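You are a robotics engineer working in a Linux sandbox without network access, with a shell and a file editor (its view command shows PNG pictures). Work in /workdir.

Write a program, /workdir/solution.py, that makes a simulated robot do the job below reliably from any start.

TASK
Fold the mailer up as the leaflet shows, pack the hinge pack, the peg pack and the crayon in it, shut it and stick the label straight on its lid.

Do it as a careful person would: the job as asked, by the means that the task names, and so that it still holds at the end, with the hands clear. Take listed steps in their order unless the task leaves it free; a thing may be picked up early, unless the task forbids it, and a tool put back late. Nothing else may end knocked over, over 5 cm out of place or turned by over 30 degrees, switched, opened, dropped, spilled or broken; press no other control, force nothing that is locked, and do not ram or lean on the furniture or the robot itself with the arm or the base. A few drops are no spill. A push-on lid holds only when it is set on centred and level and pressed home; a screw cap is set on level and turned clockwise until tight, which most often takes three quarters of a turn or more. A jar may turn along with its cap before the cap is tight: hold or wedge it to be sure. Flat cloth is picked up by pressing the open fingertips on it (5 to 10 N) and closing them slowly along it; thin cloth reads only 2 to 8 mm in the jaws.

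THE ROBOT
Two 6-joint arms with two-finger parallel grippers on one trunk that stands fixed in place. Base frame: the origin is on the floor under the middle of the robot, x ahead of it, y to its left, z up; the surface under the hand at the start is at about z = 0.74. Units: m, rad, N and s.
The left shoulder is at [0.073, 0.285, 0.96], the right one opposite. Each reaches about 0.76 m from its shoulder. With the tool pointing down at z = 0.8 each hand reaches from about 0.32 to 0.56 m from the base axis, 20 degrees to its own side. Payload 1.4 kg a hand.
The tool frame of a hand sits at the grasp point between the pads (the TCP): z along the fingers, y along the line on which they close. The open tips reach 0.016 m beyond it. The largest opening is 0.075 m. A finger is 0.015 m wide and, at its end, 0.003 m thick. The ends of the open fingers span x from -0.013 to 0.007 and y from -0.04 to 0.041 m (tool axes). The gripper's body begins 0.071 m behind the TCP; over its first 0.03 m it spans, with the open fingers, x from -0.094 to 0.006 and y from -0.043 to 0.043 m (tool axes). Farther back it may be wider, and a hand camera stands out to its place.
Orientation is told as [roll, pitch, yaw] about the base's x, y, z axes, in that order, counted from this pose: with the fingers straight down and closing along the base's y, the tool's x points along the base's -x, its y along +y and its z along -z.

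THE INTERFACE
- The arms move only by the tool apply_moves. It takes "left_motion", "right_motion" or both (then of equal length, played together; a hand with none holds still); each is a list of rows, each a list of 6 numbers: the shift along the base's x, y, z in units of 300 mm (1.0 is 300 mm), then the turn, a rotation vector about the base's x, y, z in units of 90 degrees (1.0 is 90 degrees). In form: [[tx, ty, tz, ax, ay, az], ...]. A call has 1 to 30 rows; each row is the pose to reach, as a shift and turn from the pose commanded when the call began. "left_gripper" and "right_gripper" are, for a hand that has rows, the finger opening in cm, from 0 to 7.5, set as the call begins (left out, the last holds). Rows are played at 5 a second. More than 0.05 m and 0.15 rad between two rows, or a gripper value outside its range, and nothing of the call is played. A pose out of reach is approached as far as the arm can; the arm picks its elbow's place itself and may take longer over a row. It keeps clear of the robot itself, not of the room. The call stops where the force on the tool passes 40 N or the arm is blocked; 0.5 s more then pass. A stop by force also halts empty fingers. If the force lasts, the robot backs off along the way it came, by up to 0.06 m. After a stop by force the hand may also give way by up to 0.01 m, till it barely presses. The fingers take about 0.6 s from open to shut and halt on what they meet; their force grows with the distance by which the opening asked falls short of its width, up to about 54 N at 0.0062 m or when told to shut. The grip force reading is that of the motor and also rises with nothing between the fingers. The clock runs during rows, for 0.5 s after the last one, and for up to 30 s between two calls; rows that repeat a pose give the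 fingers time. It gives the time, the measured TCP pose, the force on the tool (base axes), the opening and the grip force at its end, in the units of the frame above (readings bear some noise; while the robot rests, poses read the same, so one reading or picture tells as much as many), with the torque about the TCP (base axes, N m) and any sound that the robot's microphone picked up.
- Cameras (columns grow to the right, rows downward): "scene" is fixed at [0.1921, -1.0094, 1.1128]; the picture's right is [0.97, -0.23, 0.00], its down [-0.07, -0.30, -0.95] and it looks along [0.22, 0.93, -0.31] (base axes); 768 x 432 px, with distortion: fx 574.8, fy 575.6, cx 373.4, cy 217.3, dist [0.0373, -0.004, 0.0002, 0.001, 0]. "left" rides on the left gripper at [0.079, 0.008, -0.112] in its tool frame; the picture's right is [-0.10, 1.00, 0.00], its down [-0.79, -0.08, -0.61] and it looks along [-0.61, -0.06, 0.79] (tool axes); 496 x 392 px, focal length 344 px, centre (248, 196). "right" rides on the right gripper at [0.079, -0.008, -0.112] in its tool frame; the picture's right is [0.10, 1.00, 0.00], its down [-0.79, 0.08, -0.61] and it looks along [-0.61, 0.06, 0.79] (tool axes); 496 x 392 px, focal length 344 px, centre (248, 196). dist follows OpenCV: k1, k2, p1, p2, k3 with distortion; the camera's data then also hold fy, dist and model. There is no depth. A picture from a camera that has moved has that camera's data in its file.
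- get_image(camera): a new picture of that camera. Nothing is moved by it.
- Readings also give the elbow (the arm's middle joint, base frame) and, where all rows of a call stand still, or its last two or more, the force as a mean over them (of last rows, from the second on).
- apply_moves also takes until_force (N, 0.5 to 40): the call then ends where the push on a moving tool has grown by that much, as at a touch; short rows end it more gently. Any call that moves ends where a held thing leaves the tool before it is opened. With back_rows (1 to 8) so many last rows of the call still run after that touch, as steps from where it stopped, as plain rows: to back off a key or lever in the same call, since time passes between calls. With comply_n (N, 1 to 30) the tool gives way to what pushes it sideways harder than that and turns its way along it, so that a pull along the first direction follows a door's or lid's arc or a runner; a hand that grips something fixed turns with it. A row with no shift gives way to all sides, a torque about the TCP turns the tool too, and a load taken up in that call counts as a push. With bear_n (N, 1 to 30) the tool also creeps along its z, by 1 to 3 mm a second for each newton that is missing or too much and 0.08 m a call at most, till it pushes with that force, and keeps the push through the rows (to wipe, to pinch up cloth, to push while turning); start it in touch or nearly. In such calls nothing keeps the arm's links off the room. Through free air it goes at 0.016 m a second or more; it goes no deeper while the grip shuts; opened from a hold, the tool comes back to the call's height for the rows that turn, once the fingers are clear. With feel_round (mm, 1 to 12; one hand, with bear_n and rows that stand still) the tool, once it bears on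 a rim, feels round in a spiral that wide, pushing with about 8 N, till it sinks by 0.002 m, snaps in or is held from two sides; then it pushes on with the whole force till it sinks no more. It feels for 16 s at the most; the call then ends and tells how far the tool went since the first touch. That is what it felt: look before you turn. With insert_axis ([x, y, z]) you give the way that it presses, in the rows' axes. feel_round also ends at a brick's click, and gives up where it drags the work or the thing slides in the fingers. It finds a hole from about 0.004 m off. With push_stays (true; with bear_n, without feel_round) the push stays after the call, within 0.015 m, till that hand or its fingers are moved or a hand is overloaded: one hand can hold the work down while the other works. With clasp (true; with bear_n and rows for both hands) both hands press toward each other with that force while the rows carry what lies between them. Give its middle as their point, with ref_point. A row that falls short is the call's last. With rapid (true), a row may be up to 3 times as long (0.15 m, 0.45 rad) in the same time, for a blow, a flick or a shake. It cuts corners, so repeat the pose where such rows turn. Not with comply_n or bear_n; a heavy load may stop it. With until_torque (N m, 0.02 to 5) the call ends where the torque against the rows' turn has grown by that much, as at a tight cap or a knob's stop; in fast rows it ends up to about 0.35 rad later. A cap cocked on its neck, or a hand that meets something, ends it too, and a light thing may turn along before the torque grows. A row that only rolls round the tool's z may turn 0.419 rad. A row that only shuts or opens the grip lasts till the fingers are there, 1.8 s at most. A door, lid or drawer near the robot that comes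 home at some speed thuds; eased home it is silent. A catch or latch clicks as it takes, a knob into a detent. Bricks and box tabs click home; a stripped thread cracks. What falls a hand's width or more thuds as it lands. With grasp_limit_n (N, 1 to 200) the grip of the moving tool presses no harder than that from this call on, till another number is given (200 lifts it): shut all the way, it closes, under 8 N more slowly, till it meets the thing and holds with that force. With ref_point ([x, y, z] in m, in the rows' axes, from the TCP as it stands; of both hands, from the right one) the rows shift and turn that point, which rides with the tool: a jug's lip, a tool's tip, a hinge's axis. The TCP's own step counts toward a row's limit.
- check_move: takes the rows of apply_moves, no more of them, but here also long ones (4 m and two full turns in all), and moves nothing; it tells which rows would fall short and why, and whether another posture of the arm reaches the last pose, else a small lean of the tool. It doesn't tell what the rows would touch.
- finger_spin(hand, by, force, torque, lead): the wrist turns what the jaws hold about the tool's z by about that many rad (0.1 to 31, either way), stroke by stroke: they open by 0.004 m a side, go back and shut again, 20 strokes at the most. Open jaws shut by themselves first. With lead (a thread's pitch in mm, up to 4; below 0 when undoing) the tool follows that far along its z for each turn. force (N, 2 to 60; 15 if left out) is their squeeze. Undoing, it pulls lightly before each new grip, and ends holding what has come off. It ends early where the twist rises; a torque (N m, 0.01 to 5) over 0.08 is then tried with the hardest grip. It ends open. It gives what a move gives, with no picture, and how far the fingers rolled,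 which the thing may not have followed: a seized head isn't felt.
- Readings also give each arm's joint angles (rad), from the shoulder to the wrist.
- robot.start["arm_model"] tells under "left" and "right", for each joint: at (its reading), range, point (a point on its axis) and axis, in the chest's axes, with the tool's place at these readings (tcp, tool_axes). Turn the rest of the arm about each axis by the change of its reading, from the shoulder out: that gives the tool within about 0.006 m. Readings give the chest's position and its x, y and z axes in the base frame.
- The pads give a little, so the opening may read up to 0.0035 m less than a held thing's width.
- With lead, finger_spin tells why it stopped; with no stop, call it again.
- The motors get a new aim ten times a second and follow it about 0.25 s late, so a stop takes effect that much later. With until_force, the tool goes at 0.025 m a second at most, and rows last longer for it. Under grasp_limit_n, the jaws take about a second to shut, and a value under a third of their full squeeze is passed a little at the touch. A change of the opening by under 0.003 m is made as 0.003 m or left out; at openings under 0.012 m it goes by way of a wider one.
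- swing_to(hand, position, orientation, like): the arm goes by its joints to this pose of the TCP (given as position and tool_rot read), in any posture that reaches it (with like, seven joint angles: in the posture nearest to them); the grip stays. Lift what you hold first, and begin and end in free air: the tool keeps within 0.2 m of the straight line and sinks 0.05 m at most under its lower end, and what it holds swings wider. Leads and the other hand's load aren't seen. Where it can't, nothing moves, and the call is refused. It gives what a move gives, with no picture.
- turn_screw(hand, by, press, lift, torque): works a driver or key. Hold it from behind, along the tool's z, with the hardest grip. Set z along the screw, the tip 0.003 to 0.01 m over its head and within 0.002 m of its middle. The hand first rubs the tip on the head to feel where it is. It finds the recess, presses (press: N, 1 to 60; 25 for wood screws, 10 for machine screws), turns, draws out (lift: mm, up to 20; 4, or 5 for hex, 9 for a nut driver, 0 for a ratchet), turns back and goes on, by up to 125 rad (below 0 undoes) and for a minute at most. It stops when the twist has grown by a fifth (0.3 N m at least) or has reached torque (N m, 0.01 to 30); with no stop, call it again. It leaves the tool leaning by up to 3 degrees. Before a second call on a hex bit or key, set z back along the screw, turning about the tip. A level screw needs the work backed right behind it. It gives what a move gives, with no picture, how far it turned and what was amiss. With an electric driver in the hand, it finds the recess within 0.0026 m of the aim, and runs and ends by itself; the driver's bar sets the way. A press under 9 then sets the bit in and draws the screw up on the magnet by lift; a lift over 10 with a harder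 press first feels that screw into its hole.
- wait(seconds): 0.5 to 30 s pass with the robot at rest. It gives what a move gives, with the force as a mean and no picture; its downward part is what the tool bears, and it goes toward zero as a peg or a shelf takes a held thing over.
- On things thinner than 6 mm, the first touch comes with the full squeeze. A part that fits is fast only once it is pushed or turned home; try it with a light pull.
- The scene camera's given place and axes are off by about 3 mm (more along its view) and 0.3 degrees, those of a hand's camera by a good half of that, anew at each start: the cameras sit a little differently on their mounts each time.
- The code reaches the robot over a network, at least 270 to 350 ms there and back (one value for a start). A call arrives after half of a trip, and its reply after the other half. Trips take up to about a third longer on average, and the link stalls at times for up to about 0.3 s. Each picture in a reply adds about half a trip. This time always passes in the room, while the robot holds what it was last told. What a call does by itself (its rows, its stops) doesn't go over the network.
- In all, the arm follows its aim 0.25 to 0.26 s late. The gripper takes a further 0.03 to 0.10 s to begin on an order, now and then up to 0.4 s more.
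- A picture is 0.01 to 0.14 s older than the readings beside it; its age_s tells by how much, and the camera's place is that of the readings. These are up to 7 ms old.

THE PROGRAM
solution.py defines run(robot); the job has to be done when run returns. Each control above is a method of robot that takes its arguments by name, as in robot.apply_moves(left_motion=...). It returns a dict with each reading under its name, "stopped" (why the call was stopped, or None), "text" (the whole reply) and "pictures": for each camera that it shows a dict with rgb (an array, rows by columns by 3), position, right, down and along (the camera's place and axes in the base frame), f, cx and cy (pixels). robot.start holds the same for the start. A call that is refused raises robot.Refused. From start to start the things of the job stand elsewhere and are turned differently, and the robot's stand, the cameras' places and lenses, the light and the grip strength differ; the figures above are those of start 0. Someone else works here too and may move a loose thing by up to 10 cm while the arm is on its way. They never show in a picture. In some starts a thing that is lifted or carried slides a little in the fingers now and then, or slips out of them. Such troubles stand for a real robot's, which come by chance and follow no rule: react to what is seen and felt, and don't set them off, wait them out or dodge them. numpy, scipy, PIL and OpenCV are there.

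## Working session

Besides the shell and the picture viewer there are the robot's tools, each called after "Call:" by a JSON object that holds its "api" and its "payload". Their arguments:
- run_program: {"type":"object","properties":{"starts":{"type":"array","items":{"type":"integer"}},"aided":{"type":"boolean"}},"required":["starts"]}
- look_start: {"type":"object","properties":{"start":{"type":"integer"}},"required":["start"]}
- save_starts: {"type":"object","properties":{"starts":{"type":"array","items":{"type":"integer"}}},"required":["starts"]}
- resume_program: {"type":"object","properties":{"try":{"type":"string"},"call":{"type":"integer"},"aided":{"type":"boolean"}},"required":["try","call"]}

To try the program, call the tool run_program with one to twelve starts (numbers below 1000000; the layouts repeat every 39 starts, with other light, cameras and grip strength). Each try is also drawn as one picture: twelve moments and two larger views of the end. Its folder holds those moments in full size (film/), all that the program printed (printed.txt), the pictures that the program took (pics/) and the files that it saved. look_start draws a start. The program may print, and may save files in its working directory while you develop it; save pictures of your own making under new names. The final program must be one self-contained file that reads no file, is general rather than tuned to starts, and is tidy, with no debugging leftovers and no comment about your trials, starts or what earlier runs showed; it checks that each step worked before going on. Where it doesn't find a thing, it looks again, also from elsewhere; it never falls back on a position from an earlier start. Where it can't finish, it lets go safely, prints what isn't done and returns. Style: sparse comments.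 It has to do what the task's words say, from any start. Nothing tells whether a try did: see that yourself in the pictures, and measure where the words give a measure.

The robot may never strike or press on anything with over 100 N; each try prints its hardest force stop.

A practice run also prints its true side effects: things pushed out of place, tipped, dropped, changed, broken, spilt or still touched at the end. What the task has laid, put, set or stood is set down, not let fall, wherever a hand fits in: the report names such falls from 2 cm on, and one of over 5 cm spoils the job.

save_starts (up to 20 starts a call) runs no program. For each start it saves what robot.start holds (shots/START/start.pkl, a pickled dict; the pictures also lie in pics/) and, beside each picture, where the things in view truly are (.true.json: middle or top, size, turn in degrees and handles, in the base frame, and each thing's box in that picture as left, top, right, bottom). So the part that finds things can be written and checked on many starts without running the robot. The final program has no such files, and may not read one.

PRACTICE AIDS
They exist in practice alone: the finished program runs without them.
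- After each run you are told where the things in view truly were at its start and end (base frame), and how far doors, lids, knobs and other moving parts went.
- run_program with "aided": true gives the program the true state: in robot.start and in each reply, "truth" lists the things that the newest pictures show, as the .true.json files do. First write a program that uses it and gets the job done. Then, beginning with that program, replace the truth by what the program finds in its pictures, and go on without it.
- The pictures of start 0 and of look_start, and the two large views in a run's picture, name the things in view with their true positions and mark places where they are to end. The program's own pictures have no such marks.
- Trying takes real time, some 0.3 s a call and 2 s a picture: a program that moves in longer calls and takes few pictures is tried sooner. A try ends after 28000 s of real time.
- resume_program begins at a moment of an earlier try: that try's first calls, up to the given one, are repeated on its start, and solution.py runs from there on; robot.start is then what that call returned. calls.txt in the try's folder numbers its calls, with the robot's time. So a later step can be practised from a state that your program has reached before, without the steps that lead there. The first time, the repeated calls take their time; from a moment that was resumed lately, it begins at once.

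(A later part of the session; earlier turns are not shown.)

```bash
cd /workdir; cat src/a*.py src/b*.py src/c*.py
```

```text
"""Folds a roll-end mailer, packs it, shuts it and labels it. Lengths are in mm, angles in degrees."""
import re
from functools import partial

import cv2
import numpy as np
from scipy import ndimage
from scipy.optimize import least_squares
from scipy.spatial.distance import cdist
from scipy.spatial.transform import Rotation
from scipy.stats import theilslopes

HANDS = ('left', 'right')
HAND = {-1: 'left', 1: 'right'}
EX, EY, EZ = np.eye(3)
TOOL_DOWN = np.diag([-1., 1., -1.])
JOINTS = [0, 1, 3, 4, 5, 6]
JOINT_STIFFNESS = np.array([68., 72., 80., 14., 15., 9.]) * 1e3
MAX_BEND = .2
TABLE = 740.
TIP = np.array([2., 0., 16.])


class Trouble(Exception):
    """A step could not be done."""


def vec(*a):
    return np.array(a, float)


def unit(v):
    v = np.asarray(v, float)
    return v / np.linalg.norm(v)


def sin(a):
    return np.sin(np.radians(a))


def cos(a):
    return np.cos(np.radians(a))


def wrap(a, period=360):
    return (a + period / 2) % period - period / 2


def expm(v):
    return cv2.Rodrigues(np.asarray(v, float))[0]


def logm(R):
    return Rotation.from_matrix(R).as_rotvec()


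def turn(axis, degrees):
    return expm(unit(axis) * np.radians(degrees))


def tool_axes(lean, camera):
    """Tool axes for a hand that rises from its tips along `lean`, with its camera toward `camera`."""
    z = -unit(lean)
    x = unit(camera - np.dot(camera, z) * z)
    return np.column_stack([x, np.cross(z, x), z])


def placed(spot):
    """(R, t) of a thing that lies on the table at (x, y, yaw)."""
    return turn(EZ, spot[2]), vec(spot[0], spot[1], TABLE)


def shifted(pose, error):
    """A pose after a small shift and turn along its own axes."""
    p, R = pose
    return p + R @ error[:3], R @ expm(error[3:])


class Arm:
    """Kinematics, compliance, errors and latest readings of one arm."""

    def __init__(self, model, chest):
        self.zero = np.array(model['at'])[JOINTS]
        self.limits = np.array(model['range'])[JOINTS]
        self.points = np.array(model['point'])[JOINTS] * 1e3 + chest
        self.axes = np.array([unit(model['axis'][j]) for j in JOINTS])
        self.tcp = np.array(model['tcp']) * 1e3 + chest
        self.tool = Rotation.from_matrix(np.array(model['tool_axes']).T).as_matrix()
        self.offset, self.sag, self.stand, self.mount = np.zeros((4, 6))
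        self.anchor, self.bearing = None, 0.

    def chain(self, q):
        R, t, points, axes = np.eye(3), np.zeros(3), [], []
        for point, axis, angle in zip(self.points, self.axes, q - self.zero):
            points.append(R @ point + t)
            axes.append(R @ axis)
            Q = expm(axis * angle)
            t = t + R @ (point - Q @ point)
            R = R @ Q
        return R @ self.tcp + t, R @ self.tool, np.array(points), np.array(axes)

    def forward(self, q):
        p, R, points, axes = self.chain(q)
        return p, R, np.vstack([np.cross(axes, p - points).T, axes.T])

    def true(self, pose, q):
        """Where something on the hand really is, if it is read at `pose` with joint angles q."""
        p0, R0, points, axes = self.chain(q)
        masses = ((1, 1.2, points[1:3].mean(0)), (2, 1., points[2:4].mean(0)), (3, .5, points[4]),
                  (5, 1., p0 + R0 @ (-44, 0, -120)))
        weight = sum(mass * (np.arange(6) <= link) * (np.cross(EZ, centre - points) * axes).sum(1)
                     for link, mass, centre in masses) * 9.81e-3
        p1, R1, _, _ = self.chain(q + self.offset + self.sag * weight)
        Q, tilt = R1 @ R0.T, expm(self.stand[3:])
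        return points[0] + self.stand[:3] + tilt @ (p1 + Q @ (pose[0] - p0) - points[0]), tilt @ Q @ pose[1]

    def order(self, pose):
        """The command that really brings the hand to `pose`."""
        q, _ = self.inverse(*pose)
        p, R = pose
        for _ in range(2):
            p1, R1 = self.true((p, R), q - self.offset)
            p, R = p + pose[0] - p1, pose[1] @ R1.T @ R
        return p, R

    def inverse(self, p, R):
        """Joint angles for a pose, and how far (rad) they stay inside their limits; below 0 if out of reach."""
        q = vec(np.arctan2(p[1] - self.points[0, 1], p[0] - self.points[0, 0]), .4, 1.5, 1., 1.57, 0.)
        scale = vec(1, 1, 1, 200, 200, 200)
        for _ in range(40):
            p1, R1, J = self.forward(q)
            error = np.r_[p - p1, logm(R @ R1.T)] * scale
            if error @ error < .01:
                return q, (np.array([q - self.offset - self.limits[:, 0], self.limits[:, 1] - q + self.offset])).min()
            J = J * scale[:, None]
            step = J.T @ np.linalg.solve(J @ J.T + 10 * np.eye(6), error)
            q = q + step * min(1, .4 / abs(step).max())
        return q, -1.

    def slack(self, *poses):
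        """Least room (degrees) left to the joints at these poses, with a little reach to spare."""
        spare = [(p + 12 * unit(p - self.points[1]), R) for p, R in poses]
        return np.degrees(min(self.inverse(p, R)[1] for p, R in spare))

    def loaded(self, p, R, force, point):
        """The command under which the soft arm rests at (p, R) while it pushes with `force` at `point`."""
        q, _ = self.inverse(p, R)
        p0, R0, J = self.forward(q)
        bend = J.T @ np.r_[force, np.cross(point - p, force)] / JOINT_STIFFNESS
        p1, R1, _ = self.forward(q + bend * min(1, MAX_BEND / max(abs(bend).max(), 1e-9)))
        return p + p1 - p0, R1 @ R0.T @ R

    def between(self, start, end):
        """Poses on the way from one pose to another, along which the wrist turns the way that it can."""
        q0, q1 = self.inverse(*start)[0], self.inverse(*end)[0]
        return [(start[0] + (end[0] - start[0]) * k, self.chain(q0 + (q1 - q0) * k)[1]) for k in (.25, .5, .75)]

    @property
    def tip(self):
        return self.p + self.R @ TIP


class Rig:
    """Absolute moves on top of the robot's relative rows."""

    def __init__(self, robot):
        self.robot, self.clicks = robot, 0
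        chest = np.array(robot.start['chest position']) * 1e3
        self.arm = {h: Arm(robot.start['arm_model'][h], chest) for h in HANDS}
        self.read(robot.start)
        for arm in self.arm.values():
            arm.sent, arm.aim = arm.reading, (arm.p, arm.R)

    def read(self, reply):
        self.reply = reply
        for h, arm in self.arm.items():
            arm.reading = (np.array(reply[h + '_position']) * 1e3,
                           Rotation.from_euler('xyz', reply[h + '_tool_rot']).as_matrix() @ TOOL_DOWN)
            arm.q = np.array(reply[h + '_joint angles'])[JOINTS]
            arm.p, arm.R = arm.true(arm.reading, arm.q)
            arm.force = np.array(reply[h + '_force'])
            arm.torque = np.array(reply[h + '_wrist_torque']) * 1e3
            arm.width = reply[h + '_gripper_width'] * 1e3

    def move(self, paths, step=40., spin=7.5, rest=0, grip=None, retries=2, **options):
        """Plays one list of poses per hand, in step with each other. Returns False if the move fell short."""
        paths = {h: p if isinstance(p, list) else [p] for h, p in paths.items()}
        for h, opening in (grip or {}).items():
            paths.setdefault(h, [self.arm[h].aim])
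            options[h + '_gripper'] = float(opening) / 10
        rows = {h: [self.arm[h].aim] for h in paths}
        for i in range(max(map(len, paths.values()))):
            legs = {}
            for h, path in paths.items():
                (p0, R0), (p1, R1) = rows[h][-1], path[min(i, len(path) - 1)]
                legs[h] = (p0, R0, p1 - p0, logm(R1 @ R0.T))
            n = int(max(max(np.linalg.norm(d) / step, np.degrees(np.linalg.norm(w)) / spin)
                        for _, _, d, w in legs.values()) - 1e-3) + 1
            for h, (p0, R0, d, w) in legs.items():
                rows[h] += [(p0 + d * k / n, expm(w * k / n) @ R0) for k in range(1, n + 1)]
        rows = {h: r[1:] + r[-1:] * rest for h, r in rows.items()}
        for first in range(0, len(next(iter(rows.values()))), 30):
            call = dict(options)
            for h in rows:
                arm, part = self.arm[h], rows[h][first:first + 30]
                (p0, R0), orders = arm.sent, [arm.order(pose) for pose in part]
                call[h + '_motion'] = [np.r_[(p - p0) / 300, logm(R @ R0.T) / (np.pi / 2)].tolist() for p, R in orders]
                arm.aim, arm.sent = part[-1], orders[-1]
            self.read(self.robot.apply_moves(**call))
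            self.clicks += self.reply.get('heard', '').count('click')
            stopped = self.reply['stopped']
            if stopped or any('out of reach' in key for key in self.reply):
                row = re.search(r'row (\d+)', stopped or '')
                done = first + (int(row[1]) if row else len(part)) - 1
                self.undone = {h: rows[h][done:] if h in rows else [self.arm[h].aim] for h in (HANDS if stopped else rows)}
                for h in self.undone:
                    self.halt(h)
                if not stopped or not retries:
                    return False
                return self.move(self.undone, step, spin, retries=retries - 1, **options)
        return True

    def halt(self, hand):
        """A move that falls short leaves the commanded pose unknown; this makes it the measured one."""
        arm, reply = self.arm[hand], self.reply
        arm.sent, arm.aim = arm.reading, (arm.p, arm.R)
        try:
            self.read(self.robot.swing_to(hand=hand, position=list(reply[hand + '_position']),
                                          orientation=list(reply[hand + '_tool_rot']), like=list(reply[hand + '_joint angles'])))
        except self.robot.Refused:
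            pass

    def wait(self, seconds):
        self.read(self.robot.wait(seconds=seconds))


# The blank lies in the box frame: origin on the table under the middle of the base, x to the right, y toward the lid.
CARD = 3.
BASE_X, BASE_Y = 98.3, 54.1
WALL = 57.4
EAR_X, EAR = 94.9, 49.1
TOP_X, INNER_X, EDGE_X = 156.4, 163.1, 219.5
LID_X, LID_Y, TUCK_Y, END_Y = 87., 112.1, 216.8, 268.


def rectangle(x0, x1, y0, y1):
    return [(x0, y0), (x1, y0), (x1, y1), (x0, y1)]


def make_panels():
    """name -> (parent, point on the crease, axis about which it folds up, outline)"""
    def both(half):
        return half + [(-x, y) for x, y in half[::-1]]

    panels = {
        'base': (None, (0, 0), EX, rectangle(-BASE_X, BASE_X, -BASE_Y, BASE_Y)),
        'front': ('base', (0, -BASE_Y), -EX, rectangle(-EAR_X, EAR_X, -BASE_Y - WALL, -BASE_Y)),
        'back': ('base', (0, BASE_Y), EX, rectangle(-EAR_X, EAR_X, BASE_Y, LID_Y)),
        'lid': ('back', (0, LID_Y), EX, rectangle(-LID_X, LID_X, LID_Y, TUCK_Y)),
        'tuck': ('lid', (0, TUCK_Y), EX, both([(82, TUCK_Y), (82, 248), (76, 262), (62, END_Y)])),
    }
    for s in (-1, 1):
        def side(parent, x, outline):
            return parent, (s * x, 0), -s * EY, [(s * u, v) for u, v in outline]
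        ear = [(EAR_X, 57), (141, 57.5), (144, 60), (144, 94), (120, 108), (EAR_X, 110)]
        panels['outer', s] = side('base', BASE_X, rectangle(BASE_X, TOP_X, -55.5, 55.5))
        panels['top', s] = side(('outer', s), TOP_X, rectangle(TOP_X, INNER_X, -52, 52))
        panels['inner', s] = side(('top', s), INNER_X, [(INNER_X, -52), (EDGE_X, -49), (EDGE_X, 49), (INNER_X, 52)])
        panels['front ear', s] = side('front', EAR_X, [(x, -y) for x, y in ear])
        panels['back ear', s] = side('back', EAR_X, ear)
        panels['wing', s] = side('lid', LID_X, [(LID_X, 114), (110, 122), (125, 140), (135.5, 160), (135.5, 192),
                                                (LID_X, 208)])
    return panels


PANELS = make_panels()
OUTLINES = [outline for _, _, _, outline in PANELS.values()]
SLOTS = [rectangle(sx * 89.4, sx * 93.8, sy * 17, sy * 40) for sx in (-1, 1) for sy in (-1, 1)]


def fold(angles):
    """name -> (R, t): what carries each panel from the flat blank to its folded place."""
    placed = {None: (np.eye(3), np.zeros(3))}
    for name, (parent, (x, y), axis, _) in PANELS.items():
        R, t = placed[parent]
        Q, pivot = turn(axis, angles.get(name, 0.)), vec(x, y, CARD / 2)
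        placed[name] = (R @ Q, t + R @ (pivot - Q @ pivot))
    del placed[None]
    return placed


# A grid on the table, and the turns of the blank that are tried on it.
CELL, YAWS = 5., np.arange(-180, 180, 5.)
GROUND = np.dstack(np.meshgrid(np.arange(0, 950, CELL), np.arange(-700, 700, CELL), TABLE, indexing='ij'))


def stamp(outlines, yaw=0., reach=70):
    """Outlines drawn in cells of the grid about their origin."""
    image = np.zeros((2 * reach + 1, 2 * reach + 1), np.uint8)
    for outline in outlines:
        corners = np.array(outline) @ turn(EZ, yaw)[:2, :2].T / CELL + reach
        cv2.fillPoly(image, [np.round(corners[:, ::-1] * 16).astype(np.int32)], 1, shift=4)
    return image.astype(np.float32)


def overlap(layer, shape):
    return cv2.filter2D(layer.astype(np.float32), -1, shape, borderType=cv2.BORDER_CONSTANT)


def spot_of(index):
    """(x, y, yaw) of an index into (yaw, x, y)."""
    return np.r_[GROUND[index[1], index[2], :2], YAWS[index[0]]]


def best(scores):
    return np.unravel_index(scores.argmax(), scores.shape)


def blur(image, sigma):
    return cv2.GaussianBlur(image, (0, 0), sigma)


def blur_within(image, mask, sigma):
    """Blurs an image of several channels without letting in what lies outside the mask."""
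    return blur(image * mask[..., None], sigma) / (blur(mask, sigma)[..., None] + 1e-4)


class View:
    """A picture and the camera's place."""

    def __init__(self, picture, camera, q=None):
        self.rgb, self.camera = np.ascontiguousarray(picture['rgb']), camera
        axes = Rotation.from_matrix(np.array([picture[k] for k in ('right', 'down', 'along')]).T).as_matrix()
        self.place, self.axes = np.array(picture['position']) * 1e3, axes
        self.reading = camera, (self.place, self.axes), q
        self.f = vec(picture['f'], picture.get('fy', picture['f']))
        self.centre = vec(picture['cx'], picture['cy']) - .5
        if 'dist' in picture:
            K = np.array([[self.f[0], 0, self.centre[0]], [0, self.f[1], self.centre[1]], [0, 0, 1]])
            self.rgb = cv2.undistort(self.rgb, K, np.array(picture['dist']))
        r, g, b = np.log(self.rgb.astype(np.float32) + 4).transpose(2, 0, 1)
        self.light, self.red, self.yellow = (r + g + b) / 3, r - g, g - b
        self.pink = self.red - .3 * self.yellow
        self.brown = self.brown_part()
        self.tensors = {}

    def colours(self, card, sigma=1.):
        """Lightness, red and yellow, counted from those of the card."""
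        return [blur(layer, sigma) - zero for layer, zero in zip((self.light, self.red, self.yellow), card)]

    def mask_robot(self, card):
        """Marks as clear what is not dark grey, as the hands are."""
        light, red, yellow = self.colours(card, 1.5)
        dark = (light < -.55) & (red + yellow < -.2) | (light < -1.7)
        dark = cv2.morphologyEx(dark.astype(np.uint8), cv2.MORPH_OPEN, np.ones((3 if self.camera == 'scene' else 7,) * 2))
< truncated lines 356-441 >
...ight * 6, view.brown])
        points, prior = self.grid @ R.T + t, np.diag(np.repeat(1 / vec(sway[0], np.radians(sway[1])) ** 2, 3))
        rays = self.grid - R.T @ (view.place - t)

        def sunk(layer, depth):
            cells = (self.grid[..., :2] - rays[..., :2] * depth / rays[..., 2:] - self.CORNER) / self.CELL
            return cv2.remap(layer, cells.astype(np.float32), None, cv2.INTER_LINEAR)

        solid = self.card - self.slots
        looks = np.dstack([self.card, sunk(self.creases, .8), self.slots, np.maximum(sunk(solid, CARD) - solid, 0)])
        moved, fit, information = np.zeros(6), 0., prior
        for scale in np.repeat(scales, 3):
            seen = view.sample(layers, points)
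            mask = (seen[..., 2] > .99).astype(np.float32)
            both = np.dstack([seen[..., :2], looks])
            both = blur_within(both, mask, scale / self.CELL) - blur_within(both, mask, (3 * scale + 4) / self.CELL)
            stride = int(max(1, scale / 2))
            rows, columns = np.nonzero(((mask > 0) & (blur(self.card, 10) > .03))[::stride, ::stride])
            at = rows * stride, columns * stride
            if len(rows) * stride ** 2 < 4000:
                return 0., prior
            gains = np.linalg.lstsq(both[at][:, 2:], both[at][:, :2], rcond=None)[0]
            model = both[..., 2:] @ gains
            miss = model[at] - both[at][:, :2]
            dy, dx = (g[at] / self.CELL for g in np.gradient(model, axis=(0, 1)))
            ray = points[at] - view.place
            slope = dx[..., None] * R[:, 0] + dy[..., None] * R[:, 1]
            slope = slope - R[:, 2] * (slope @ ray[..., None]) / (ray @ R[:, 2])[:, None, None]
            J = -np.concatenate([slope, np.cross(ray[:, None], slope)], -1)
            spread = 1.5 * np.median(abs(miss), 0) + 1e-6
            weight = 1 / (spread ** 2 + (miss / 3) ** 2) * (stride * self.CELL / (6 * scale)) ** 2
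            J, miss, weight = J.reshape(-1, 6), miss.ravel(), weight.ravel()
            information = J.T @ (J * weight[:, None])
            step = np.linalg.solve(information + prior, J.T @ (weight * miss) - prior @ moved)
            view.place, view.axes, moved = view.place + step[:3], expm(step[3:]) @ view.axes, moved + step
            fit = np.corrcoef(model[at].sum(1) - 2 * model[at][:, 1], both[at][:, 0] - both[at][:, 1])[0, 1]
        return fit, information


class Calibration:
    """Fits the arms' errors, the cameras' mounts and the blank's places to all sights of the flat blank."""
    ARM_MEAN = np.radians([[0] * 6, (0, .07, .05, .4, .5, 0), [0] * 6, [0] * 6])
    ARM_SPREAD = np.array([np.radians((1.5, 1.5, 1.5, 3, 3, 3)), np.radians((0, .04, .04, .3, .4, 0)),
                           (1, 1, 1, .002, .002, .002), (2, 2, 2.5, .004, .004, .004)])
    SCENE_SPREAD = vec(10, 4, 8, .006, .006, .006)
    NOISE = np.diag(vec(.7, .7, .7, .003, .003, .003) ** 2)

    def __init__(self, rig):
        self.rig, self.sights, self.blanks = rig, [], []
        self.errors = np.zeros(54)
        self.adopt(self.errors)

    def adopt(self, errors):
        for arm, part in zip(self.rig.arm.values(), errors[:48].reshape(2, 4, 6)):
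            arm.offset, arm.sag, arm.stand, arm.mount = self.ARM_MEAN + self.ARM_SPREAD * part
        self.scene = self.SCENE_SPREAD * errors[48:54]

    def camera(self, name, pose, q):
        """Where a camera really is, if it is read at this pose and these joint angles."""
        if name == 'scene':
            return shifted(pose, self.scene)
        return shifted(self.rig.arm[name].true(pose, q), self.rig.arm[name].mount)

    def fit(self, spot, sights, moved):
        """Takes in views that were aligned with the blank at a rough spot, and returns the blank's true spot."""
        self.blanks += [spot] * bool(moved)
        R, t = placed(spot)
        M = np.kron(np.eye(2), R)
        for view, information in sights:
            weight = np.linalg.inv(M.T @ np.linalg.inv(information + 1e-9 * np.eye(6)) @ M + self.NOISE)
            self.sights.append((view.reading, len(self.blanks) - 1, R.T @ (view.place - t), R.T @ view.axes,
                                np.linalg.cholesky((weight + weight.T) / 2).T))
        first = np.ravel(self.blanks)

        def misses(x):
            self.adopt(x)
            blanks, rows = [placed(b) for b in (first + x[54:] * 30).reshape(-1, 3)], [x]
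            for reading, index, place, axes, weight in self.sights:
                (R, t), (p, A) = blanks[index], self.camera(*reading)
                miss = weight @ np.r_[R.T @ (p - t) - place, logm(R.T @ A @ axes.T)]
                rows.append(miss / (1 + miss @ miss / 25) ** .25)
            return np.concatenate(rows)

        x = least_squares(misses, np.r_[self.errors, first * 0], max_nfev=9).x
        self.errors, self.blanks = x[:54], list((first + x[54:] * 30).reshape(-1, 3))
        self.adopt(x)
        self.rig.read(self.rig.reply)
        for arm in self.rig.arm.values():
            arm.aim = arm.true(arm.sent, arm.q)
        return self.blanks[-1]


SIZES = {'hinge pack': vec(75, 45, 20), 'peg pack': vec(55, 35, 18), 'crayon': vec(80, 19, 19)}
SLEEVE = vec(51, 18, 19)
LABEL, FEEDER = vec(90, 60, 0), vec(120, 120, 75)
CORNERS = np.array([(x, y, z) for x in (-.5, .5) for y in (-.5, .5) for z in (0, 1)])


def along(outline, spacing):
    """Evenly spread points on a closed outline, and the step to each one's successor."""
    points, steps = [], []
    for a, b in zip(np.array(outline, float), np.roll(outline, -1, 0)):
        n = max(1, round(np.linalg.norm(b - a) / spacing))
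        points += [a + (b - a) * (k + .5) / n for k in range(n)]
        steps += [(b - a) / n] * n
    return np.array(points), np.array(steps)


def blobs(mask, least=60):
    labels, count = ndimage.label(mask)
    for k in np.nonzero(np.bincount(labels.ravel())[1:] >= least)[0]:
        yield np.argwhere(labels == k + 1)[:, ::-1].astype(float)


def fit_block(view, blob, size, floor, ends=True):
    """The (x, y, yaw) at which a block's silhouette fits the blob best, and by how many mm it misses."""
    ways = np.column_stack([cos(np.arange(0, 360, 15)), sin(np.arange(0, 360, 15))])
    reach, yaws = (blob @ ways.T).max(0) + .5, np.arange(0, 180, 1.)
    blocks = np.array([CORNERS * size @ turn(EZ, yaw).T for yaw in yaws])
    middle, height = blob.mean(0), TABLE + floor + size[2] / 2
    if not ends:
        x, y, _ = view.place - view.at_height(middle, height)
        blocks[np.outer(y * cos(yaws) - x * sin(yaws), CORNERS[:, 1]) < size[1] / 4, 2] = size[2]
    for _ in range(3):
        centre = view.at_height(middle, height)
        miss = reach - (view.pixels(centre + blocks - EZ * size[2] / 2) @ ways.T).max(1)
        shift = 2 * miss @ ways / len(ways)
        miss = miss - shift @ ways.T
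        miss = np.sqrt(((miss - np.clip(miss.mean(1, keepdims=True), -1.2, 1.2)) ** 2).mean(1))
        middle = middle + shift[miss.argmin()]
    scale = (centre - view.place) @ view.axes[:, 2] / view.f[0]
    return np.r_[view.at_height(middle, height)[:2], yaws[miss.argmin()]], miss.min() * scale


def find_item(view, card, name, floor=0.):
    """Sightings of an item, as (miss, spot, size as it lies)."""
    light, red, yellow = view.colours(card, .8)
    masks = {'hinge pack': [(yellow < limit) & (red < -.15) for limit in (-.45, -.6)],
             'peg pack': [(red < -.42) & (yellow > -.3)],
             'crayon': [(red > .17) & (yellow > limit) for limit in (-.05, .25)]}[name]
    found = []
    for mask in masks:
        for blob in blobs(cv2.morphologyEx(mask.astype(np.uint8), cv2.MORPH_CLOSE, np.ones((3, 3)))):
            if blob.min() < 2 or (blob.max(0) > np.array(light.shape[::-1]) - 3).any():
                continue
            for doubt, order in enumerate(([0, 1, 2], [0, 2, 1], [1, 2, 0])[:1 if name == 'crayon' else 3]):
                spot, miss = fit_block(view, blob, (SLEEVE if name == 'crayon' else SIZES[name])[order], floor, name != 'crayon')
                found.append((miss + .5 * doubt, spot, SIZES[name][order]))
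    return found


def label_blobs(view, card):
    """The pixels of each white patch with a blue band, and those of the band."""
    light, red, yellow = view.colours(card, .7)
    blue = (yellow < -.62) & (red < -.3) & (light > -.9)
    for least in (-.25, .05):
        white = (yellow < -.17) & (light > least)
        mask = cv2.morphologyEx((white | blue).astype(np.uint8), cv2.MORPH_CLOSE, np.ones((3, 3)))
        mask = ndimage.binary_fill_holes(np.pad(mask, ((1, 0), (0, 0)), constant_values=1))[1:]
        for blob in blobs(cv2.morphologyEx(mask.astype(np.uint8), cv2.MORPH_OPEN, np.ones((7, 7))), 500):
            band = blob[blue[tuple(blob.astype(int).T[::-1])]]
            if .04 < len(band) / len(blob) < .4:
                yield blob, band


def find_label(view, card, height):
    """Sightings of the label lying level, as (miss, spot); the yaw points to the blue band."""
    found = []
    for blob, band in label_blobs(view, card):
        spot, miss = fit_block(view, blob, LABEL, height)
        way = view.at_height(band.mean(0), TABLE + height)[:2] - spot[:2]
        spot[2] += 180 * (way @ (cos(spot[2]), sin(spot[2])) < 0)
        found.append((miss, spot))
    return found


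def fit_label(view, card, pose):
    """The label's (middle, axes) near a guess, its x toward the blue band; None if the view does not show it."""
    points = along(rectangle(-LABEL[0] / 2, LABEL[0] / 2, -LABEL[1] / 2, LABEL[1] / 2), 3)[0]
    points, spread = np.c_[points, np.zeros(len(points))], np.r_[[12.] * 3, np.radians([4, 5, 8])]
    fits = [(.8, None)]
    for blob, _ in label_blobs(view, card):
        inside = np.zeros(view.light.shape, np.uint8)
        cv2.fillConvexPoly(inside, cv2.convexHull(blob.astype(np.int32)), 1)
        beyond = blur(ndimage.distance_transform_edt(1 - inside) - ndimage.distance_transform_edt(inside) + inside - .5, .8)
        beyond = np.pad(beyond[2:-2, 2:-2], 2, constant_values=np.nan)

        def gaps(x):
            p, R = shifted(pose, x * spread)
            return ndimage.map_coordinates(beyond, view.pixels(points @ R.T + p).T[::-1], order=1, mode='nearest') / 2

        x = np.zeros(6)
        for scale in (10, 1.5, .5):
            x = least_squares(lambda x: np.r_[np.nan_to_num(gaps(x)), x], x, loss='cauchy', f_scale=scale).x
        fits.append((np.percentile(np.nan_to_num(abs(gaps(x)), nan=9), 60) + x @ x / 40, shifted(pose, x * spread)))
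    return min(fits, key=lambda fit: fit[0])[1]


class Wireframe:
    """The edges of the mailer's panels, to find its place and fold angles in pictures."""
    CORNER = vec(-230, -120)

    def __init__(self):
        self.names = list(PANELS)
        self.owner = np.zeros((400, 460), np.uint8)
        for k, (_, _, _, outline) in enumerate(PANELS.values()):
            cv2.fillPoly(self.owner, [np.round((np.array(outline) - self.CORNER) * 8).astype(np.int32)], k + 1, shift=3)
        rows = []
        for k, (_, _, _, outline) in enumerate(PANELS.values()):
            for point, step in zip(*along(outline, 5)):
                across = 2 * unit(step[::-1] * (1, -1))
                # On a crease, two panels meet and the later one is that which folds.
                pair = self.panel_at(point + np.array([across, -across]))
                rows += [(k, pair.max() if pair.min() >= 0 else -1, *point, z, *step, 0) for z in (0, CARD)]
        for slot in SLOTS:
            rows += [(0, -1, *point, CARD, *step, 0) for point, step in zip(*along(slot, 5))]
        rows = np.array(rows)
        (self.panel, self.crease), self.points, self.steps = rows[:, :2].T.astype(int), rows[:, 2:5], rows[:, 5:]

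    def panel_at(self, points):
        x, y = np.moveaxis(np.round(np.clip(points[..., :2] - self.CORNER, 0, (459, 399))).astype(int), -1, 0)
        return self.owner[y, x].astype(int) - 1

    def visible(self, angles, eye):
        """The edge points that an eye sees, and their steps, in the box frame."""
        Rs, ts = map(np.array, zip(*fold(angles).values()))
        keep = np.array([abs(angles.get(name, 0)) > 25 for name in self.names] + [True])[self.crease]
        panel = self.panel[keep]
        points = np.einsum('nij,nj->ni', Rs[panel], self.points[keep]) + ts[panel]
        steps = np.einsum('nij,nj->ni', Rs[panel], self.steps[keep])
        near, far = np.einsum('ki,kij->kj', eye - ts, Rs)[:, None], (points - ts[:, None]) @ Rs
        share = (CARD / 2 - near[..., 2:]) / (far - near + 1e-9)[..., 2:]
        hit = self.panel_at(near + (far - near) * share) == np.arange(len(Rs))[:, None]
        seen = ~(hit & (share[..., 0] > 0) & (share[..., 0] < 1)).any(0)
        return points[seen], steps[seen]

    def scores(self, views, spots, angles, width, mean=False):
        """How well the views agree with the mailer at each of these spots, which lie near each other."""
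        R, t = placed(np.mean(spots, 0))
        Rs, ts = map(np.array, zip(*map(placed, spots)))
        total, weights = 0, 1e-3
        for view in views:
            points, steps = self.visible(angles, R.T @ (view.place - t))
            pixels = view.pixels(points @ R.T + t).clip(-1e4, 1e4)
            points, steps = points @ Rs.transpose(0, 2, 1) + ts[:, None], steps @ Rs.transpose(0, 2, 1)
            strength, length = view.edges(points, steps, width)
            # Edges that fall on each other in the picture count once.
            length = np.minimum(length, 6)
            crowd = np.exp(-cdist(pixels, pixels, 'sqeuclidean') / 10) @ length.mean(0) / 5.6
            weight = length * view.sample(view.clear, points) / np.maximum(crowd, 1.4) / 4
            total, weights = total + ((strength - .55) * weight).sum(1), weights + weight.sum(1)
        return total / weights if mean else total

    def place(self, views, spot, angles, sway):
        """The best (x, y, yaw) within `sway` mm of `spot`."""
        found = spot
        while True:
            reach = np.arange(-3, 4) * sway / 3 if sway < 30 else np.arange(-sway, sway + 1, 10)
            spots = found + np.array(np.meshgrid(reach, reach, np.arange(-3, 4) * min(sway, 45) / 7.5)).reshape(3, -1).T
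            width, strips = 4. if sway > 12 else 2. if sway > 4 else .7, np.array_split(spots, len(spots) // 350 + 1)
            found = spots[np.concatenate([self.scores(views, strip, angles, width) for strip in strips]).argmax()]
            sway = min(.4 * sway, 11)
            if sway < .9:
                return found

    def angle(self, views, spot, angles, name, low, high):
        """The best fold angle of one panel between two bounds."""
        def score(a, width):
            return self.scores(views, [spot], {**angles, name: a}, width)[0]

        rough = max(np.arange(low, high + .1, 3), key=lambda a: score(a, 2.))
        return max(rough + np.arange(-3, 3.1, .75), key=lambda a: score(a, .7))
```

```bash
cd /workdir; sed -n 60,155p src/c_look.py
```

```text
        return [blur(layer, sigma) - zero for layer, zero in zip((self.light, self.red, self.yellow), card)]

    def mask_robot(self, card):
        """Marks as clear what is not dark grey, as the hands are."""
        light, red, yellow = self.colours(card, 1.5)
        dark = (light < -.55) & (red + yellow < -.2) | (light < -1.7)
        dark = cv2.morphologyEx(dark.astype(np.uint8), cv2.MORPH_OPEN, np.ones((3 if self.camera == 'scene' else 7,) * 2))
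        self.clear = cv2.erode(1 - dark, np.ones((7, 7)), borderValue=0).astype(np.float32)

    def brown_part(self):
        """Where the picture shows wood or card."""
        light, red, yellow = (blur(c, 1.) for c in (self.light, self.red, self.yellow))
        brown = (red > .03) & (red < .5) & (yellow > .13) & (yellow < .75) & (light > 3.9)
        brown = cv2.morphologyEx(brown.astype(np.uint8), cv2.MORPH_OPEN, np.ones((5, 5)))
        brown = cv2.morphologyEx(brown, cv2.MORPH_CLOSE, np.ones((7, 7)))
        return cv2.erode(brown, np.ones((5, 5)), borderValue=0).astype(np.float32)

    def pixels(self, points):
        q = (points - self.place) @ self.axes
        return q[..., :2] / np.maximum(q[..., 2:], 1e-3) * self.f + self.centre

    def at_height(self, pixels, z):
        rays = np.concatenate([(pixels - self.centre) / self.f, np.ones_like(pixels[..., :1])], -1) @ self.axes.T
        return self.place + rays * (z - self.place[2]) / np.minimum(rays[..., 2:], -1e-3)

    def sample(self, image, points):
        uv = np.clip(self.pixels(points), -9, 2000).astype(np.float32)
        return cv2.remap(image, uv, None, cv2.INTER_LINEAR)

    def edges(self, points, tangents, width):
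        """How strongly the picture shows an edge along each tangent, and that tangent's length in pixels."""
        if width not in self.tensors:
            layers = blur(np.dstack([self.light, 2 * self.yellow, 4 * self.pink]), .9)
            dy, dx = np.gradient(layers, axis=(0, 1))
            self.tensors[width] = blur(np.dstack([(dx * dx).sum(2), (dx * dy).sum(2), (dy * dy).sum(2)]), width)
        way = self.pixels(points + tangents) - self.pixels(points)
        length = np.linalg.norm(way, axis=-1) + 1e-6
        u, v = np.moveaxis(way, -1, 0) / length
        xx, xy, yy = np.moveaxis(self.sample(self.tensors[width], points), -1, 0)
        across = np.maximum(xx * v * v - 2 * xy * u * v + yy * u * u, 0)
        return np.log1p(np.maximum(np.sqrt(across) - np.sqrt(np.maximum(xx + yy - across, 0)), 0) / .012), length


class Blank:
    """The looks of the flat blank on a grid in its own frame, to find it in pictures."""
    CELL, CORNER = 1.5, vec(-255, -145)

    def __init__(self):
        x, y = np.meshgrid(np.arange(340), np.arange(298))
        self.grid = np.dstack([x * self.CELL + self.CORNER[0], y * self.CELL + self.CORNER[1], x * 0 + CARD])
        self.card = self.drawn(OUTLINES)
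        self.card *= 1 - self.drawn([[(9.5 * cos(a), 9.5 * sin(a) - BASE_Y - WALL) for a in range(0, 360, 20)]])
        self.creases = self.drawn(self.crease(*panel) for panel in PANELS.values() if panel[0]) * self.card
        self.slots = self.drawn(SLOTS)
        self.shapes = [stamp(OUTLINES, yaw) for yaw in YAWS]

    @staticmethod
    def crease(parent, point, axis, outline):
        along = (np.array(outline) - point) @ axis[:2]
        return [point + a * axis[:2] + b * axis[1::-1] for a, b in
                ((along.min(), -3), (along.max(), -3), (along.max(), 3), (along.min(), 3))]

    def drawn(self, outlines):
        rows, columns = self.grid.shape[:2]
        fine = np.zeros((rows * 6, columns * 6), np.uint8)
        for outline in outlines:
            cv2.fillPoly(fine, [np.round((np.array(outline) - self.CORNER) / self.CELL * 6 + 2.5).astype(np.int32)], 255)
        return cv2.resize(fine, (columns, rows), interpolation=cv2.INTER_AREA).astype(np.float32) / 255

    def match(self, view, tried=YAWS < 180):
        """How well the view agrees with the blank at each (yaw, x, y) of the table's grid, for the yaws tried."""
        seen = view.sample(np.dstack([blur(view.pink, 1), view.brown]), GROUND + CARD * EZ)
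        mask = (seen[..., 1] > .99).astype(np.float32)
        detail = np.clip(blur_within(seen, mask, 1.2) - blur_within(seen, mask, 5), -.02, .02)[..., 0] * mask
        scores = np.zeros(YAWS.shape + mask.shape, np.float32)
        for k in np.nonzero(tried)[0]:
            shape = blur(self.shapes[k], 1.2) - blur(self.shapes[k], 5)
            scores[k] = overlap(detail, shape) / np.sqrt(overlap(mask, shape ** 2) + 30)
        return scores

    @staticmethod
    def aim(view, seen, spot):
        """Turns the view's camera, so that a blank which it sees at one spot comes to lie at the other."""
        corners = np.array([(x, y, 0.) for outline in OUTLINES for x, y in outline])
        rays = [corners @ R.T + t - view.place for R, t in map(placed, (spot, seen))]
        weights = view.sample(view.brown, rays[1][None] + view.place)[0] + 1e-3
        rays = [ray / np.linalg.norm(ray, axis=1, keepdims=True) for ray in rays]
        view.axes = Rotation.align_vectors(*rays, weights)[0].as_matrix() @ view.axes

    def align(self, view, R, t, sway=(15, 4), scales=(10, 6, 3.5, 2, 1.3)):
        """Moves the view's camera till it sees the blank at (R, t). Returns the fit (0 to 1) and the information
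        matrix of the camera's shift and turn."""
        layers = np.dstack([view.pink * 25, view.light * 6, view.brown])
        points, prior = self.grid @ R.T + t, np.diag(np.repeat(1 / vec(sway[0], np.radians(sway[1])) ** 2, 3))
        rays = self.grid - R.T @ (view.place - t)
```

```bash
cd /workdir; cat src/d_job.py src/da_survey.py src/db_carry.py
```

```text
class Stance:
    """One hand's attitude at the box. x counts outward on that hand's own side."""

    def __init__(self, job, side, lean, camera, jaw):
        self.hand = HAND[side]
        self.arm = job.rig.arm[self.hand]
        R, self.origin = placed(job.spot)
        self.axes = R * vec(side, 1, 1)
        self.R = tool_axes(self.axes @ lean, self.axes @ camera)
        across = self.R[:, 1] * np.sign(self.R[:, 1] @ self.axes @ jaw)
        self.reach = TIP + self.R.T @ across * np.linalg.norm(jaw)

    def __call__(self, x, y, z, force=None, offset=(0, 0, 0)):
        """The pose with the fingertip at (x, y, z), pushing with `force` at `offset` from there."""
        tip = self.origin + self.axes @ vec(x, y, z)
        p = tip - self.R @ self.reach
        if force is None:
            return p, self.R
        return self.arm.loaded(p, self.R, self.axes @ force, tip + self.axes @ offset)

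    def where(self):
        return self.axes.T @ (self.arm.p + self.arm.R @ self.reach - self.origin)


def hand_points(opening):
    """Points on a hand's fingers, body, wrist and camera, in its tool frame."""
    blocks = (((-94, 6), (-43, 43), (-101, -60)), ((-125, -15), (-29, 29), (-200, -140)), ((74, 104), (-20, 20), (-136, -106)))
    finger = ((7, 16, 3), (-3, 16, 3), (-21, -5, 6), (7, -5, 6), (-40, -24, 13), (7, -30, 15), (-60, -40, 18))
    return np.vstack([np.array(np.meshgrid(*[np.linspace(*r, 3) for r in block])).reshape(3, -1).T for block in blocks] +
                     [[(x, s * min(opening / 2 + thick, 43), z) for x, z, thick in finger for s in (-1, 0, 1)]])


def distance(points, spot, size):
    """How far points are from a block that stands on the table; below 0 inside it."""
    R, t = placed(spot)
    beyond = abs((points - t) @ R) - size * vec(.5, .5, 1)
    return np.linalg.norm(np.maximum(beyond, 0), axis=-1) + np.minimum(beyond.max(-1), 0)


class Job:
    """What all steps share: the arms, the cameras, the mailer's spot and fold angles, and the blocks around it."""

    def __init__(self, robot):
        self.rig = Rig(robot)
        self.calibration = Calibration(self.rig)
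        self.spot, self.angles, self.load = vec(0, 0, -90), {}, None
        self.blocks = {'platform': (vec(0, 0, 0), vec(326, 900, 118))}

    @property
    def R(self):
        return placed(self.spot)[0]

    @property
    def t(self):
        return placed(self.spot)[1]

    def stance(self, side, lean, camera=-EY, jaw=(0, 0, 0)):
        return Stance(self, side, vec(*lean), vec(*camera), vec(*jaw))

    def go(self, tag='', grip=None, **paths):
        options = {k: paths.pop(k) for k in list(paths) if k not in HANDS}
        self.rig.robot.tag = tag
        return self.rig.move(paths, grip=grip, **options)

    def run(self, stance, path, tag='', grip=None, **options):
        self.rig.robot.tag = tag
        return self.rig.move({stance.hand: path}, grip=None if grip is None else {stance.hand: grip}, **options)

    def room(self, poses, opening, but=()):
        """The least gap between a hand at these poses and the blocks."""
        points = np.array([hand_points(opening) @ R.T + p for p, R in poses])
        return min(distance(points, *block).min() for name, block in self.blocks.items() if name not in but)

    def ease(self, side, poses, opening=0, but=()):
        """Up to 10 for poses that the arm reaches with room to spare, below 0 if it does not."""
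        return min(self.rig.arm[HAND[side]].slack(*poses), self.room(poses, opening, but) / 1.5, 10)

    def easiest(self, side, choices, poses, opening=0, enough=10):
        """The first choice whose poses are easy, else the easiest."""
        choice = max(choices, key=lambda c: min(self.ease(side, poses(c), opening), enough))
        self.rig.robot.log('   choice', choice, round(self.ease(side, poses(choice), opening)))
        return choice

    def view(self, camera):
        picture = self.rig.robot.get_image(camera=camera)['pictures'][camera]
        view = View(picture, camera, self.rig.arm[camera].q if camera in HANDS else None)
        view.place, view.axes = self.calibration.camera(*view.reading)
        return view

    def rise(self, hand, height):
        """The hand's present pose, raised till its tips are at least at this height."""
        arm = self.rig.arm[hand]
        return arm.aim[0] + EZ * max(0, TABLE + height - (arm.aim[0] + arm.aim[1] @ TIP)[2]), arm.aim[1]

    def way(self, side, pose, height, opening=40, but=()):
        """Poses that take a hand to `pose` with its tips at least this high, if need be round the open lid."""
        arm = self.rig.arm[HAND[side]]
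        start, end = self.rise(HAND[side], height), (pose[0] + EZ * max(0, TABLE + height - (pose[0] + pose[1] @ TIP)[2]), pose[1])
        gates = [[(self.t + self.R @ vec(side * x, y, height) - R @ TIP, R)]
                 for x, y in ((150, -35), (240, -30), (300, 20)) for R in (start[1], end[1])]

        def through(stops):
            stops = [start] + stops + [end]
            return [start] + [step for a, b in zip(stops, stops[1:]) for step in arm.between(a, b) + [b]]

        def ease(path):
            halves = [((a[0] + b[0]) / 2, a[1]) for a, b in zip(path, path[1:])]
            return min(self.room(path[1:-1] + halves[1:-1], opening, but), 2 * arm.slack(*path[2:-1:2]) + 8, 16)

        return max(map(through, [[]] + gates * ('lid' in self.blocks)), key=ease) + [pose]

    @staticmethod
    def aloft(side, x, y, z, lean=(0, 0), yaw=0.):
        """A pose over the table. y, the lean's y and the yaw count outward on that hand's side."""
        mirror = vec(1, -side, 1)
        R = tool_axes(vec(*lean, 1) * mirror, -vec(cos(yaw), sin(yaw), 0) * mirror)
        return vec(x, y, TABLE + z) * mirror - R @ TIP, R


SURVEY = [(280, 200, 250, (-.4, 0), 70), (280, 200, 240, (-.1, -.1), 50), (270, 320, 230, (-.1, 0), 0),
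          (270, 240, 200, (-.4, .1), 0), (240, 300, 190, (-.2, .2), -40), (270, 340, 260, (-.1, -.2), -40),
          (350, 200, 200, (-.1, .1), -90), (310, 150, 210, (0, .1), -15)]
CLOSE_LOOKS = [(300, 190, 170, (-.05, .1), -30), (330, 200, 170, (0, .15), -75), (350, 130, 190, (-.2, 0), 30)]


def agreed(sightings):
    """Of (miss, spot, ...) sightings, the best one of the largest group that agrees on a place."""
    def support(one):
        return sum(1 / (.6 + s[0]) for s in sightings if np.linalg.norm(s[1][:2] - one[1][:2]) < 25) - one[0]

    return max(sightings, key=support, default=None)


class Surveying(Job):
    def __init__(self, robot):
        super().__init__(robot)
        self.blank, self.wireframe = Blank(), Wireframe()

    def glance(self, *poses):
        """Pictures of both hands' cameras from each of these poses aloft."""
        views = []
        for pose in poses:
            paths = {hand: self.way(side, self.aloft(side, *pose), 110) for side, hand in HAND.items()}
            self.go('glance', grip={hand: 0 for hand in HANDS}, rest=2, **paths)
            views += [self.view(hand) for hand in HANDS]
        return views

    def find_blank(self, views, moved=True):
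        """Finds the flat blank, and calibrates the arms and cameras on it."""
        spot = spot_of(best(sum(ndimage.maximum_filter(m, (3, 11, 11), mode='wrap') + .2 * m for m in map(self.blank.match, views))))
        near, sights = np.linalg.norm(GROUND[..., :2] - spot[:2], axis=2) < 75, []
        for view in views:
            self.blank.aim(view, spot_of(best(self.blank.match(view, abs(wrap(YAWS - spot[2])) < 11) * near)), spot)
            fit, information = self.blank.align(view, *placed(spot))
            if fit > .45:
                sights.append((view, information))
        self.rig.robot.log('   sights', ''.join(s[0].camera[0] for s in sights), 'of', len(views))
        if len(sights) < 2:
            return False
        self.spot = self.calibration.fit(spot, sights, moved or np.linalg.norm(spot - self.spot) > 12)
        for view in views:
            view.place, view.axes = self.calibration.camera(*view.reading)
        return True

    def survey(self):
        views = [self.view('scene')] + self.glance(*SURVEY) + [self.view('scene')]
        if not self.find_blank(views):
            views += self.glance((380, 130, 200, (0, 0), 10), (300, 130, 160, (.1, 0), -30))
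            if not self.find_blank(views):
                raise Trouble('the mailer was not found')
        patch = np.dstack(np.meshgrid(np.arange(-80, 81, 8.), np.arange(-100, 200, 8.), CARD)) @ self.R.T + self.t
        self.card = {}
        for camera in HANDS + ('scene',):
            seen = np.vstack([v.sample(np.dstack([v.light, v.red, v.yellow, v.brown]), patch) for v in views if v.camera == camera])
            self.card[camera] = np.median(seen[seen[..., 3] > .99][:, :3], 0)
        for name in SIZES:
            self.search(name, views)
        self.find_feeder(views)
        self.map_table(views)

    def sight(self, name, views, within=None):
        """Notes where the views show an item, if they do, and if need be only so near to its last spot."""
        found = agreed([(miss + np.linalg.norm(placed(spot)[1] - view.place) / 1e3, spot, size) for view in views
                        for miss, spot, size in find_item(view, self.card[view.camera], name)
                        if miss < 2.2 and (within is None or np.linalg.norm((spot - self.blocks[name][0])[:2]) < within)])
        if found:
            self.blocks[name] = found[1:]
        return bool(found)

    def search(self, name, views=()):
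        for pose in [None] + SURVEY[2::-1] + SURVEY[3:]:
            if self.sight(name, views if pose is None else self.glance(pose) + [self.view('scene')]):
                return
        raise Trouble(f'the {name} was not found')

    def find_feeder(self, views):
        for pose in [None, (400, 300, 220, (-.2, 0), 20), (330, 330, 240, (-.2, 0), 45)]:
            views = views if pose is None else self.glance(pose) + [self.view('scene')]
            found = agreed([s for view in views for s in find_label(view, self.card[view.camera], FEEDER[2]) if s[0] < 1.8])
            if found:
                R, t = placed(found[1])
                self.blocks['label'] = found[1], LABEL + FEEDER * EZ
                self.blocks['feeder'] = np.r_[(t + R @ EX * 38)[:2], found[1][2]], FEEDER
                return
        raise Trouble('the label was not found')

    def map_table(self, views):
        """Finds the table's near edge, and what else than the known blocks stands on it."""
        bare = 0
        for view in views:
            light, red, yellow = view.colours(self.card[view.camera], 1.2)
            wood = (red > -.17) & (red < .1) & (yellow > -.13) & (yellow < .3) & (light > -.9)
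            wood = cv2.morphologyEx(wood.astype(np.uint8), cv2.MORPH_OPEN, np.ones((5, 5))).astype(np.float32)
            near = np.linalg.norm(GROUND - view.place, axis=2) < (750 if view.camera in HANDS else 1700)
            bare = bare + view.sample(wood, GROUND) * near
        parts = ndimage.label(ndimage.binary_opening(bare > .9, iterations=2))[0]
        bare = parts == np.bincount(parts[parts > 0]).argmax()
        x, y = GROUND[..., 0], GROUND[..., 1]
        beside = (abs(y[0]) < 480) & bare.any(0)
        slope, edge = theilslopes(x[bare.argmax(0), 0][beside], y[0, beside])[:2]
        self.inland = x - edge - slope * y
        known = np.min([distance(GROUND, *block) for name, block in self.blocks.items() if name != 'platform'], 0) < 45
        self.taken = ndimage.binary_opening(~bare & ~known & (self.inland > 60), iterations=1)
        self.taken |= np.maximum.accumulate(self.taken & (self.inland > 360), 0)


PACKING = {'hinge pack': -42, 'peg pack': 12, 'crayon': 54}
PACKING_LEAN = 29


class Carrying(Surveying):
    @staticmethod
    def holding(spot, lean, z):
        """The pose for an item at `spot`; the hand leans along its yaw, and has its camera on that side."""
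        R, t = placed(spot)
        R = tool_axes(R @ vec(sin(lean), 0, cos(lean)), R @ EX)
        return t + z * EZ - R @ TIP, R

    def grasp_ease(self, name, side, spot, lean):
        poses = [self.holding(spot, lean, z) for z in (4, 40, 85)]
        return self.ease(side, poses, self.blocks[name][1][1] + 24, but=[name])

    def grasps(self, name, leans):
        """Ways to take an item, as (ease, side, spot, lean), the easiest first."""
        spot = self.blocks[name][0]
        ways = [(side, spot + vec(0, 0, half), lean) for lean in leans for half in (0, 180)
                for side in sorted(HAND, key=lambda s: s * spot[1])]
        return sorted([(self.grasp_ease(name, *way), *way) for way in ways], key=lambda way: -way[0])

    def aside(self, side):
        hand = HAND[side]
        if -side * self.rig.arm[hand].tip[1] < 240:
            self.go('aside', **{hand: self.way(side, self.aloft(side, 290, 330, 170, (-.1, .1), -20), 110)})

    def travel(self, side, pose, tag, **options):
        """Takes one hand to a pose, above the things on the table and with the other hand aside."""
        self.aside(-side)
        return self.go(tag, **{HAND[side]: self.way(side, pose, 105)}, **options)

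    def pick(self, name, leans):
        """Takes an item up. Returns (side, lean), or None if none of these leans can take it."""
        for _ in range(6):
            ease, side, spot, lean = self.grasps(name, leans)[0]
            self.rig.robot.log('   grasp', name, round(ease), side, spot, lean)
            if ease < 2:
                return None
            hand, width = HAND[side], self.blocks[name][1][1]
            arm = self.rig.arm[hand]

            def watching(a, z):
                p, R = self.holding(spot, a, z)
                return p + placed(spot)[0] @ EX * (z - 80 + a) * .6, R

            view = self.easiest(side, [(a, z) for a in (0, 12, lean) for z in (90, 125)], lambda c: [watching(*c)], 75, 5)
            self.travel(side, watching(*view), 'over', grip={hand: 75}, grasp_limit_n=200, rest=2)
            if not self.sight(name, [self.view(hand)]):
                self.search(name)
                continue
            shift = self.blocks[name][0] - spot
            shift[2] = wrap(shift[2], 180)
            if np.linalg.norm(shift) > 20 or self.blocks[name][1][1] != width:
                continue
            spot = spot + shift
            self.go('near', {hand: min(75, width + 26)}, rest=1, **{hand: self.holding(spot, lean, 42)})
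            lag = (arm.aim[0] - arm.p) * vec(1, 1, 0)
            p, R = self.holding(spot, lean, 4)
            if self.go('down', step=15, rest=1, retries=0, **{hand: (p + lag, R)}) and arm.tip[2] < TABLE + 13:
                self.go('grip', {hand: 0}, grasp_limit_n=18, rest=1)
                if abs(arm.width - width + 1.5) < 5 and self.carry(name, side, [self.rise(hand, 30)], 'lift'):
                    self.load = name, side, lean, spot
                    return side, lean
            self.go('open', {hand: min(75, width + 26)}, grasp_limit_n=200, **{hand: [arm.aim] * 3 + [self.rise(hand, 90)]})
        raise Trouble(f'the {name} could not be taken up')

    def carry(self, name, side, path, tag, **options):
        """Moves a hand with an item in it. False if the item is gone."""
        arm = self.rig.arm[HAND[side]]
        for _ in range(4):
            done = self.go(tag, retries=0, **{HAND[side]: path}, **options)
            if arm.width < self.blocks[name][1][1] - 7:
                self.load = None
                return False
            if done:
                break
            path = self.rig.undone[HAND[side]]
        return True

    def set_down(self, name, side, lean, spot, floor=0., height=40, gap=20):
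        """Carries the item to a spot, at this height, and sets it down. False if it is lost on the way."""
        hand, size = HAND[side], self.blocks[name][1]
        arm = self.rig.arm[hand]
        path = self.way(side, self.holding(spot, lean, height), height, size[1], [name])
        if not self.carry(name, side, path, 'carry', step=30, rest=1):
            return False
        lag = (arm.aim[0] - arm.p) * vec(1, 1, 0)
        p, R = self.holding(spot, lean, floor + 2)
        if not self.carry(name, side, [(p + lag, R)], 'lower', step=14, rest=1):
            return False
        self.go('release', {hand: size[1] + gap}, grasp_limit_n=200, step=25, **{hand: [arm.aim] * 3 + [self.rise(hand, 100)]})
        self.blocks[name], self.load = (spot, size), None
        return True

    def parking(self, name, side, lean, needed):
        """A spot out of the way from which the item is easily packed."""
        here, base = self.blocks[name][0], self.rig.arm[HAND[side]].points[0]
        gap = np.min([distance(GROUND, *block) for other, block in self.blocks.items() if other != name] +
                     [ndimage.distance_transform_edt(~(needed | self.taken)) * CELL, self.inland + 15], 0)
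        reach = np.linalg.norm((GROUND - base)[..., :2], axis=2)
        score = 4 * np.minimum(gap, 75) - .3 * np.linalg.norm(GROUND[..., :2] - here[:2], axis=2) - abs(reach - 400) / 2
        score[(gap < 45) | (reach > 540) | (side * GROUND[..., 1] > 0)] = -np.inf
        spots = []
        while np.isfinite(score.max()) and len(spots) < 60:
            place = GROUND[best(score)][:2]
            score[np.linalg.norm(GROUND[..., :2] - place, axis=2) < 30] = -np.inf
            facing = np.degrees(np.arctan2(*(base[:2] - place)[::-1]))
            spots += [np.r_[place, facing + turned] for turned in (0, -35, 35, -70, 70)]
        for least in (9, 4):
            for spot in spots:
                if all(self.grasp_ease(name, side, spot, a) > least for a in {lean, PACKING_LEAN}):
                    return spot
        raise Trouble(f'there is no room to put the {name} aside')

    def put_aside(self, name, needed):
        for _ in range(4):
            taken = self.pick(name, (0, 15, -15, PACKING_LEAN, 42))
            if taken is None:
                break
            if self.set_down(name, *taken, self.parking(name, *taken, needed), height=100 if name == 'crayon' else 45):
                return
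        raise Trouble(f'the {name} could not be put aside')
```

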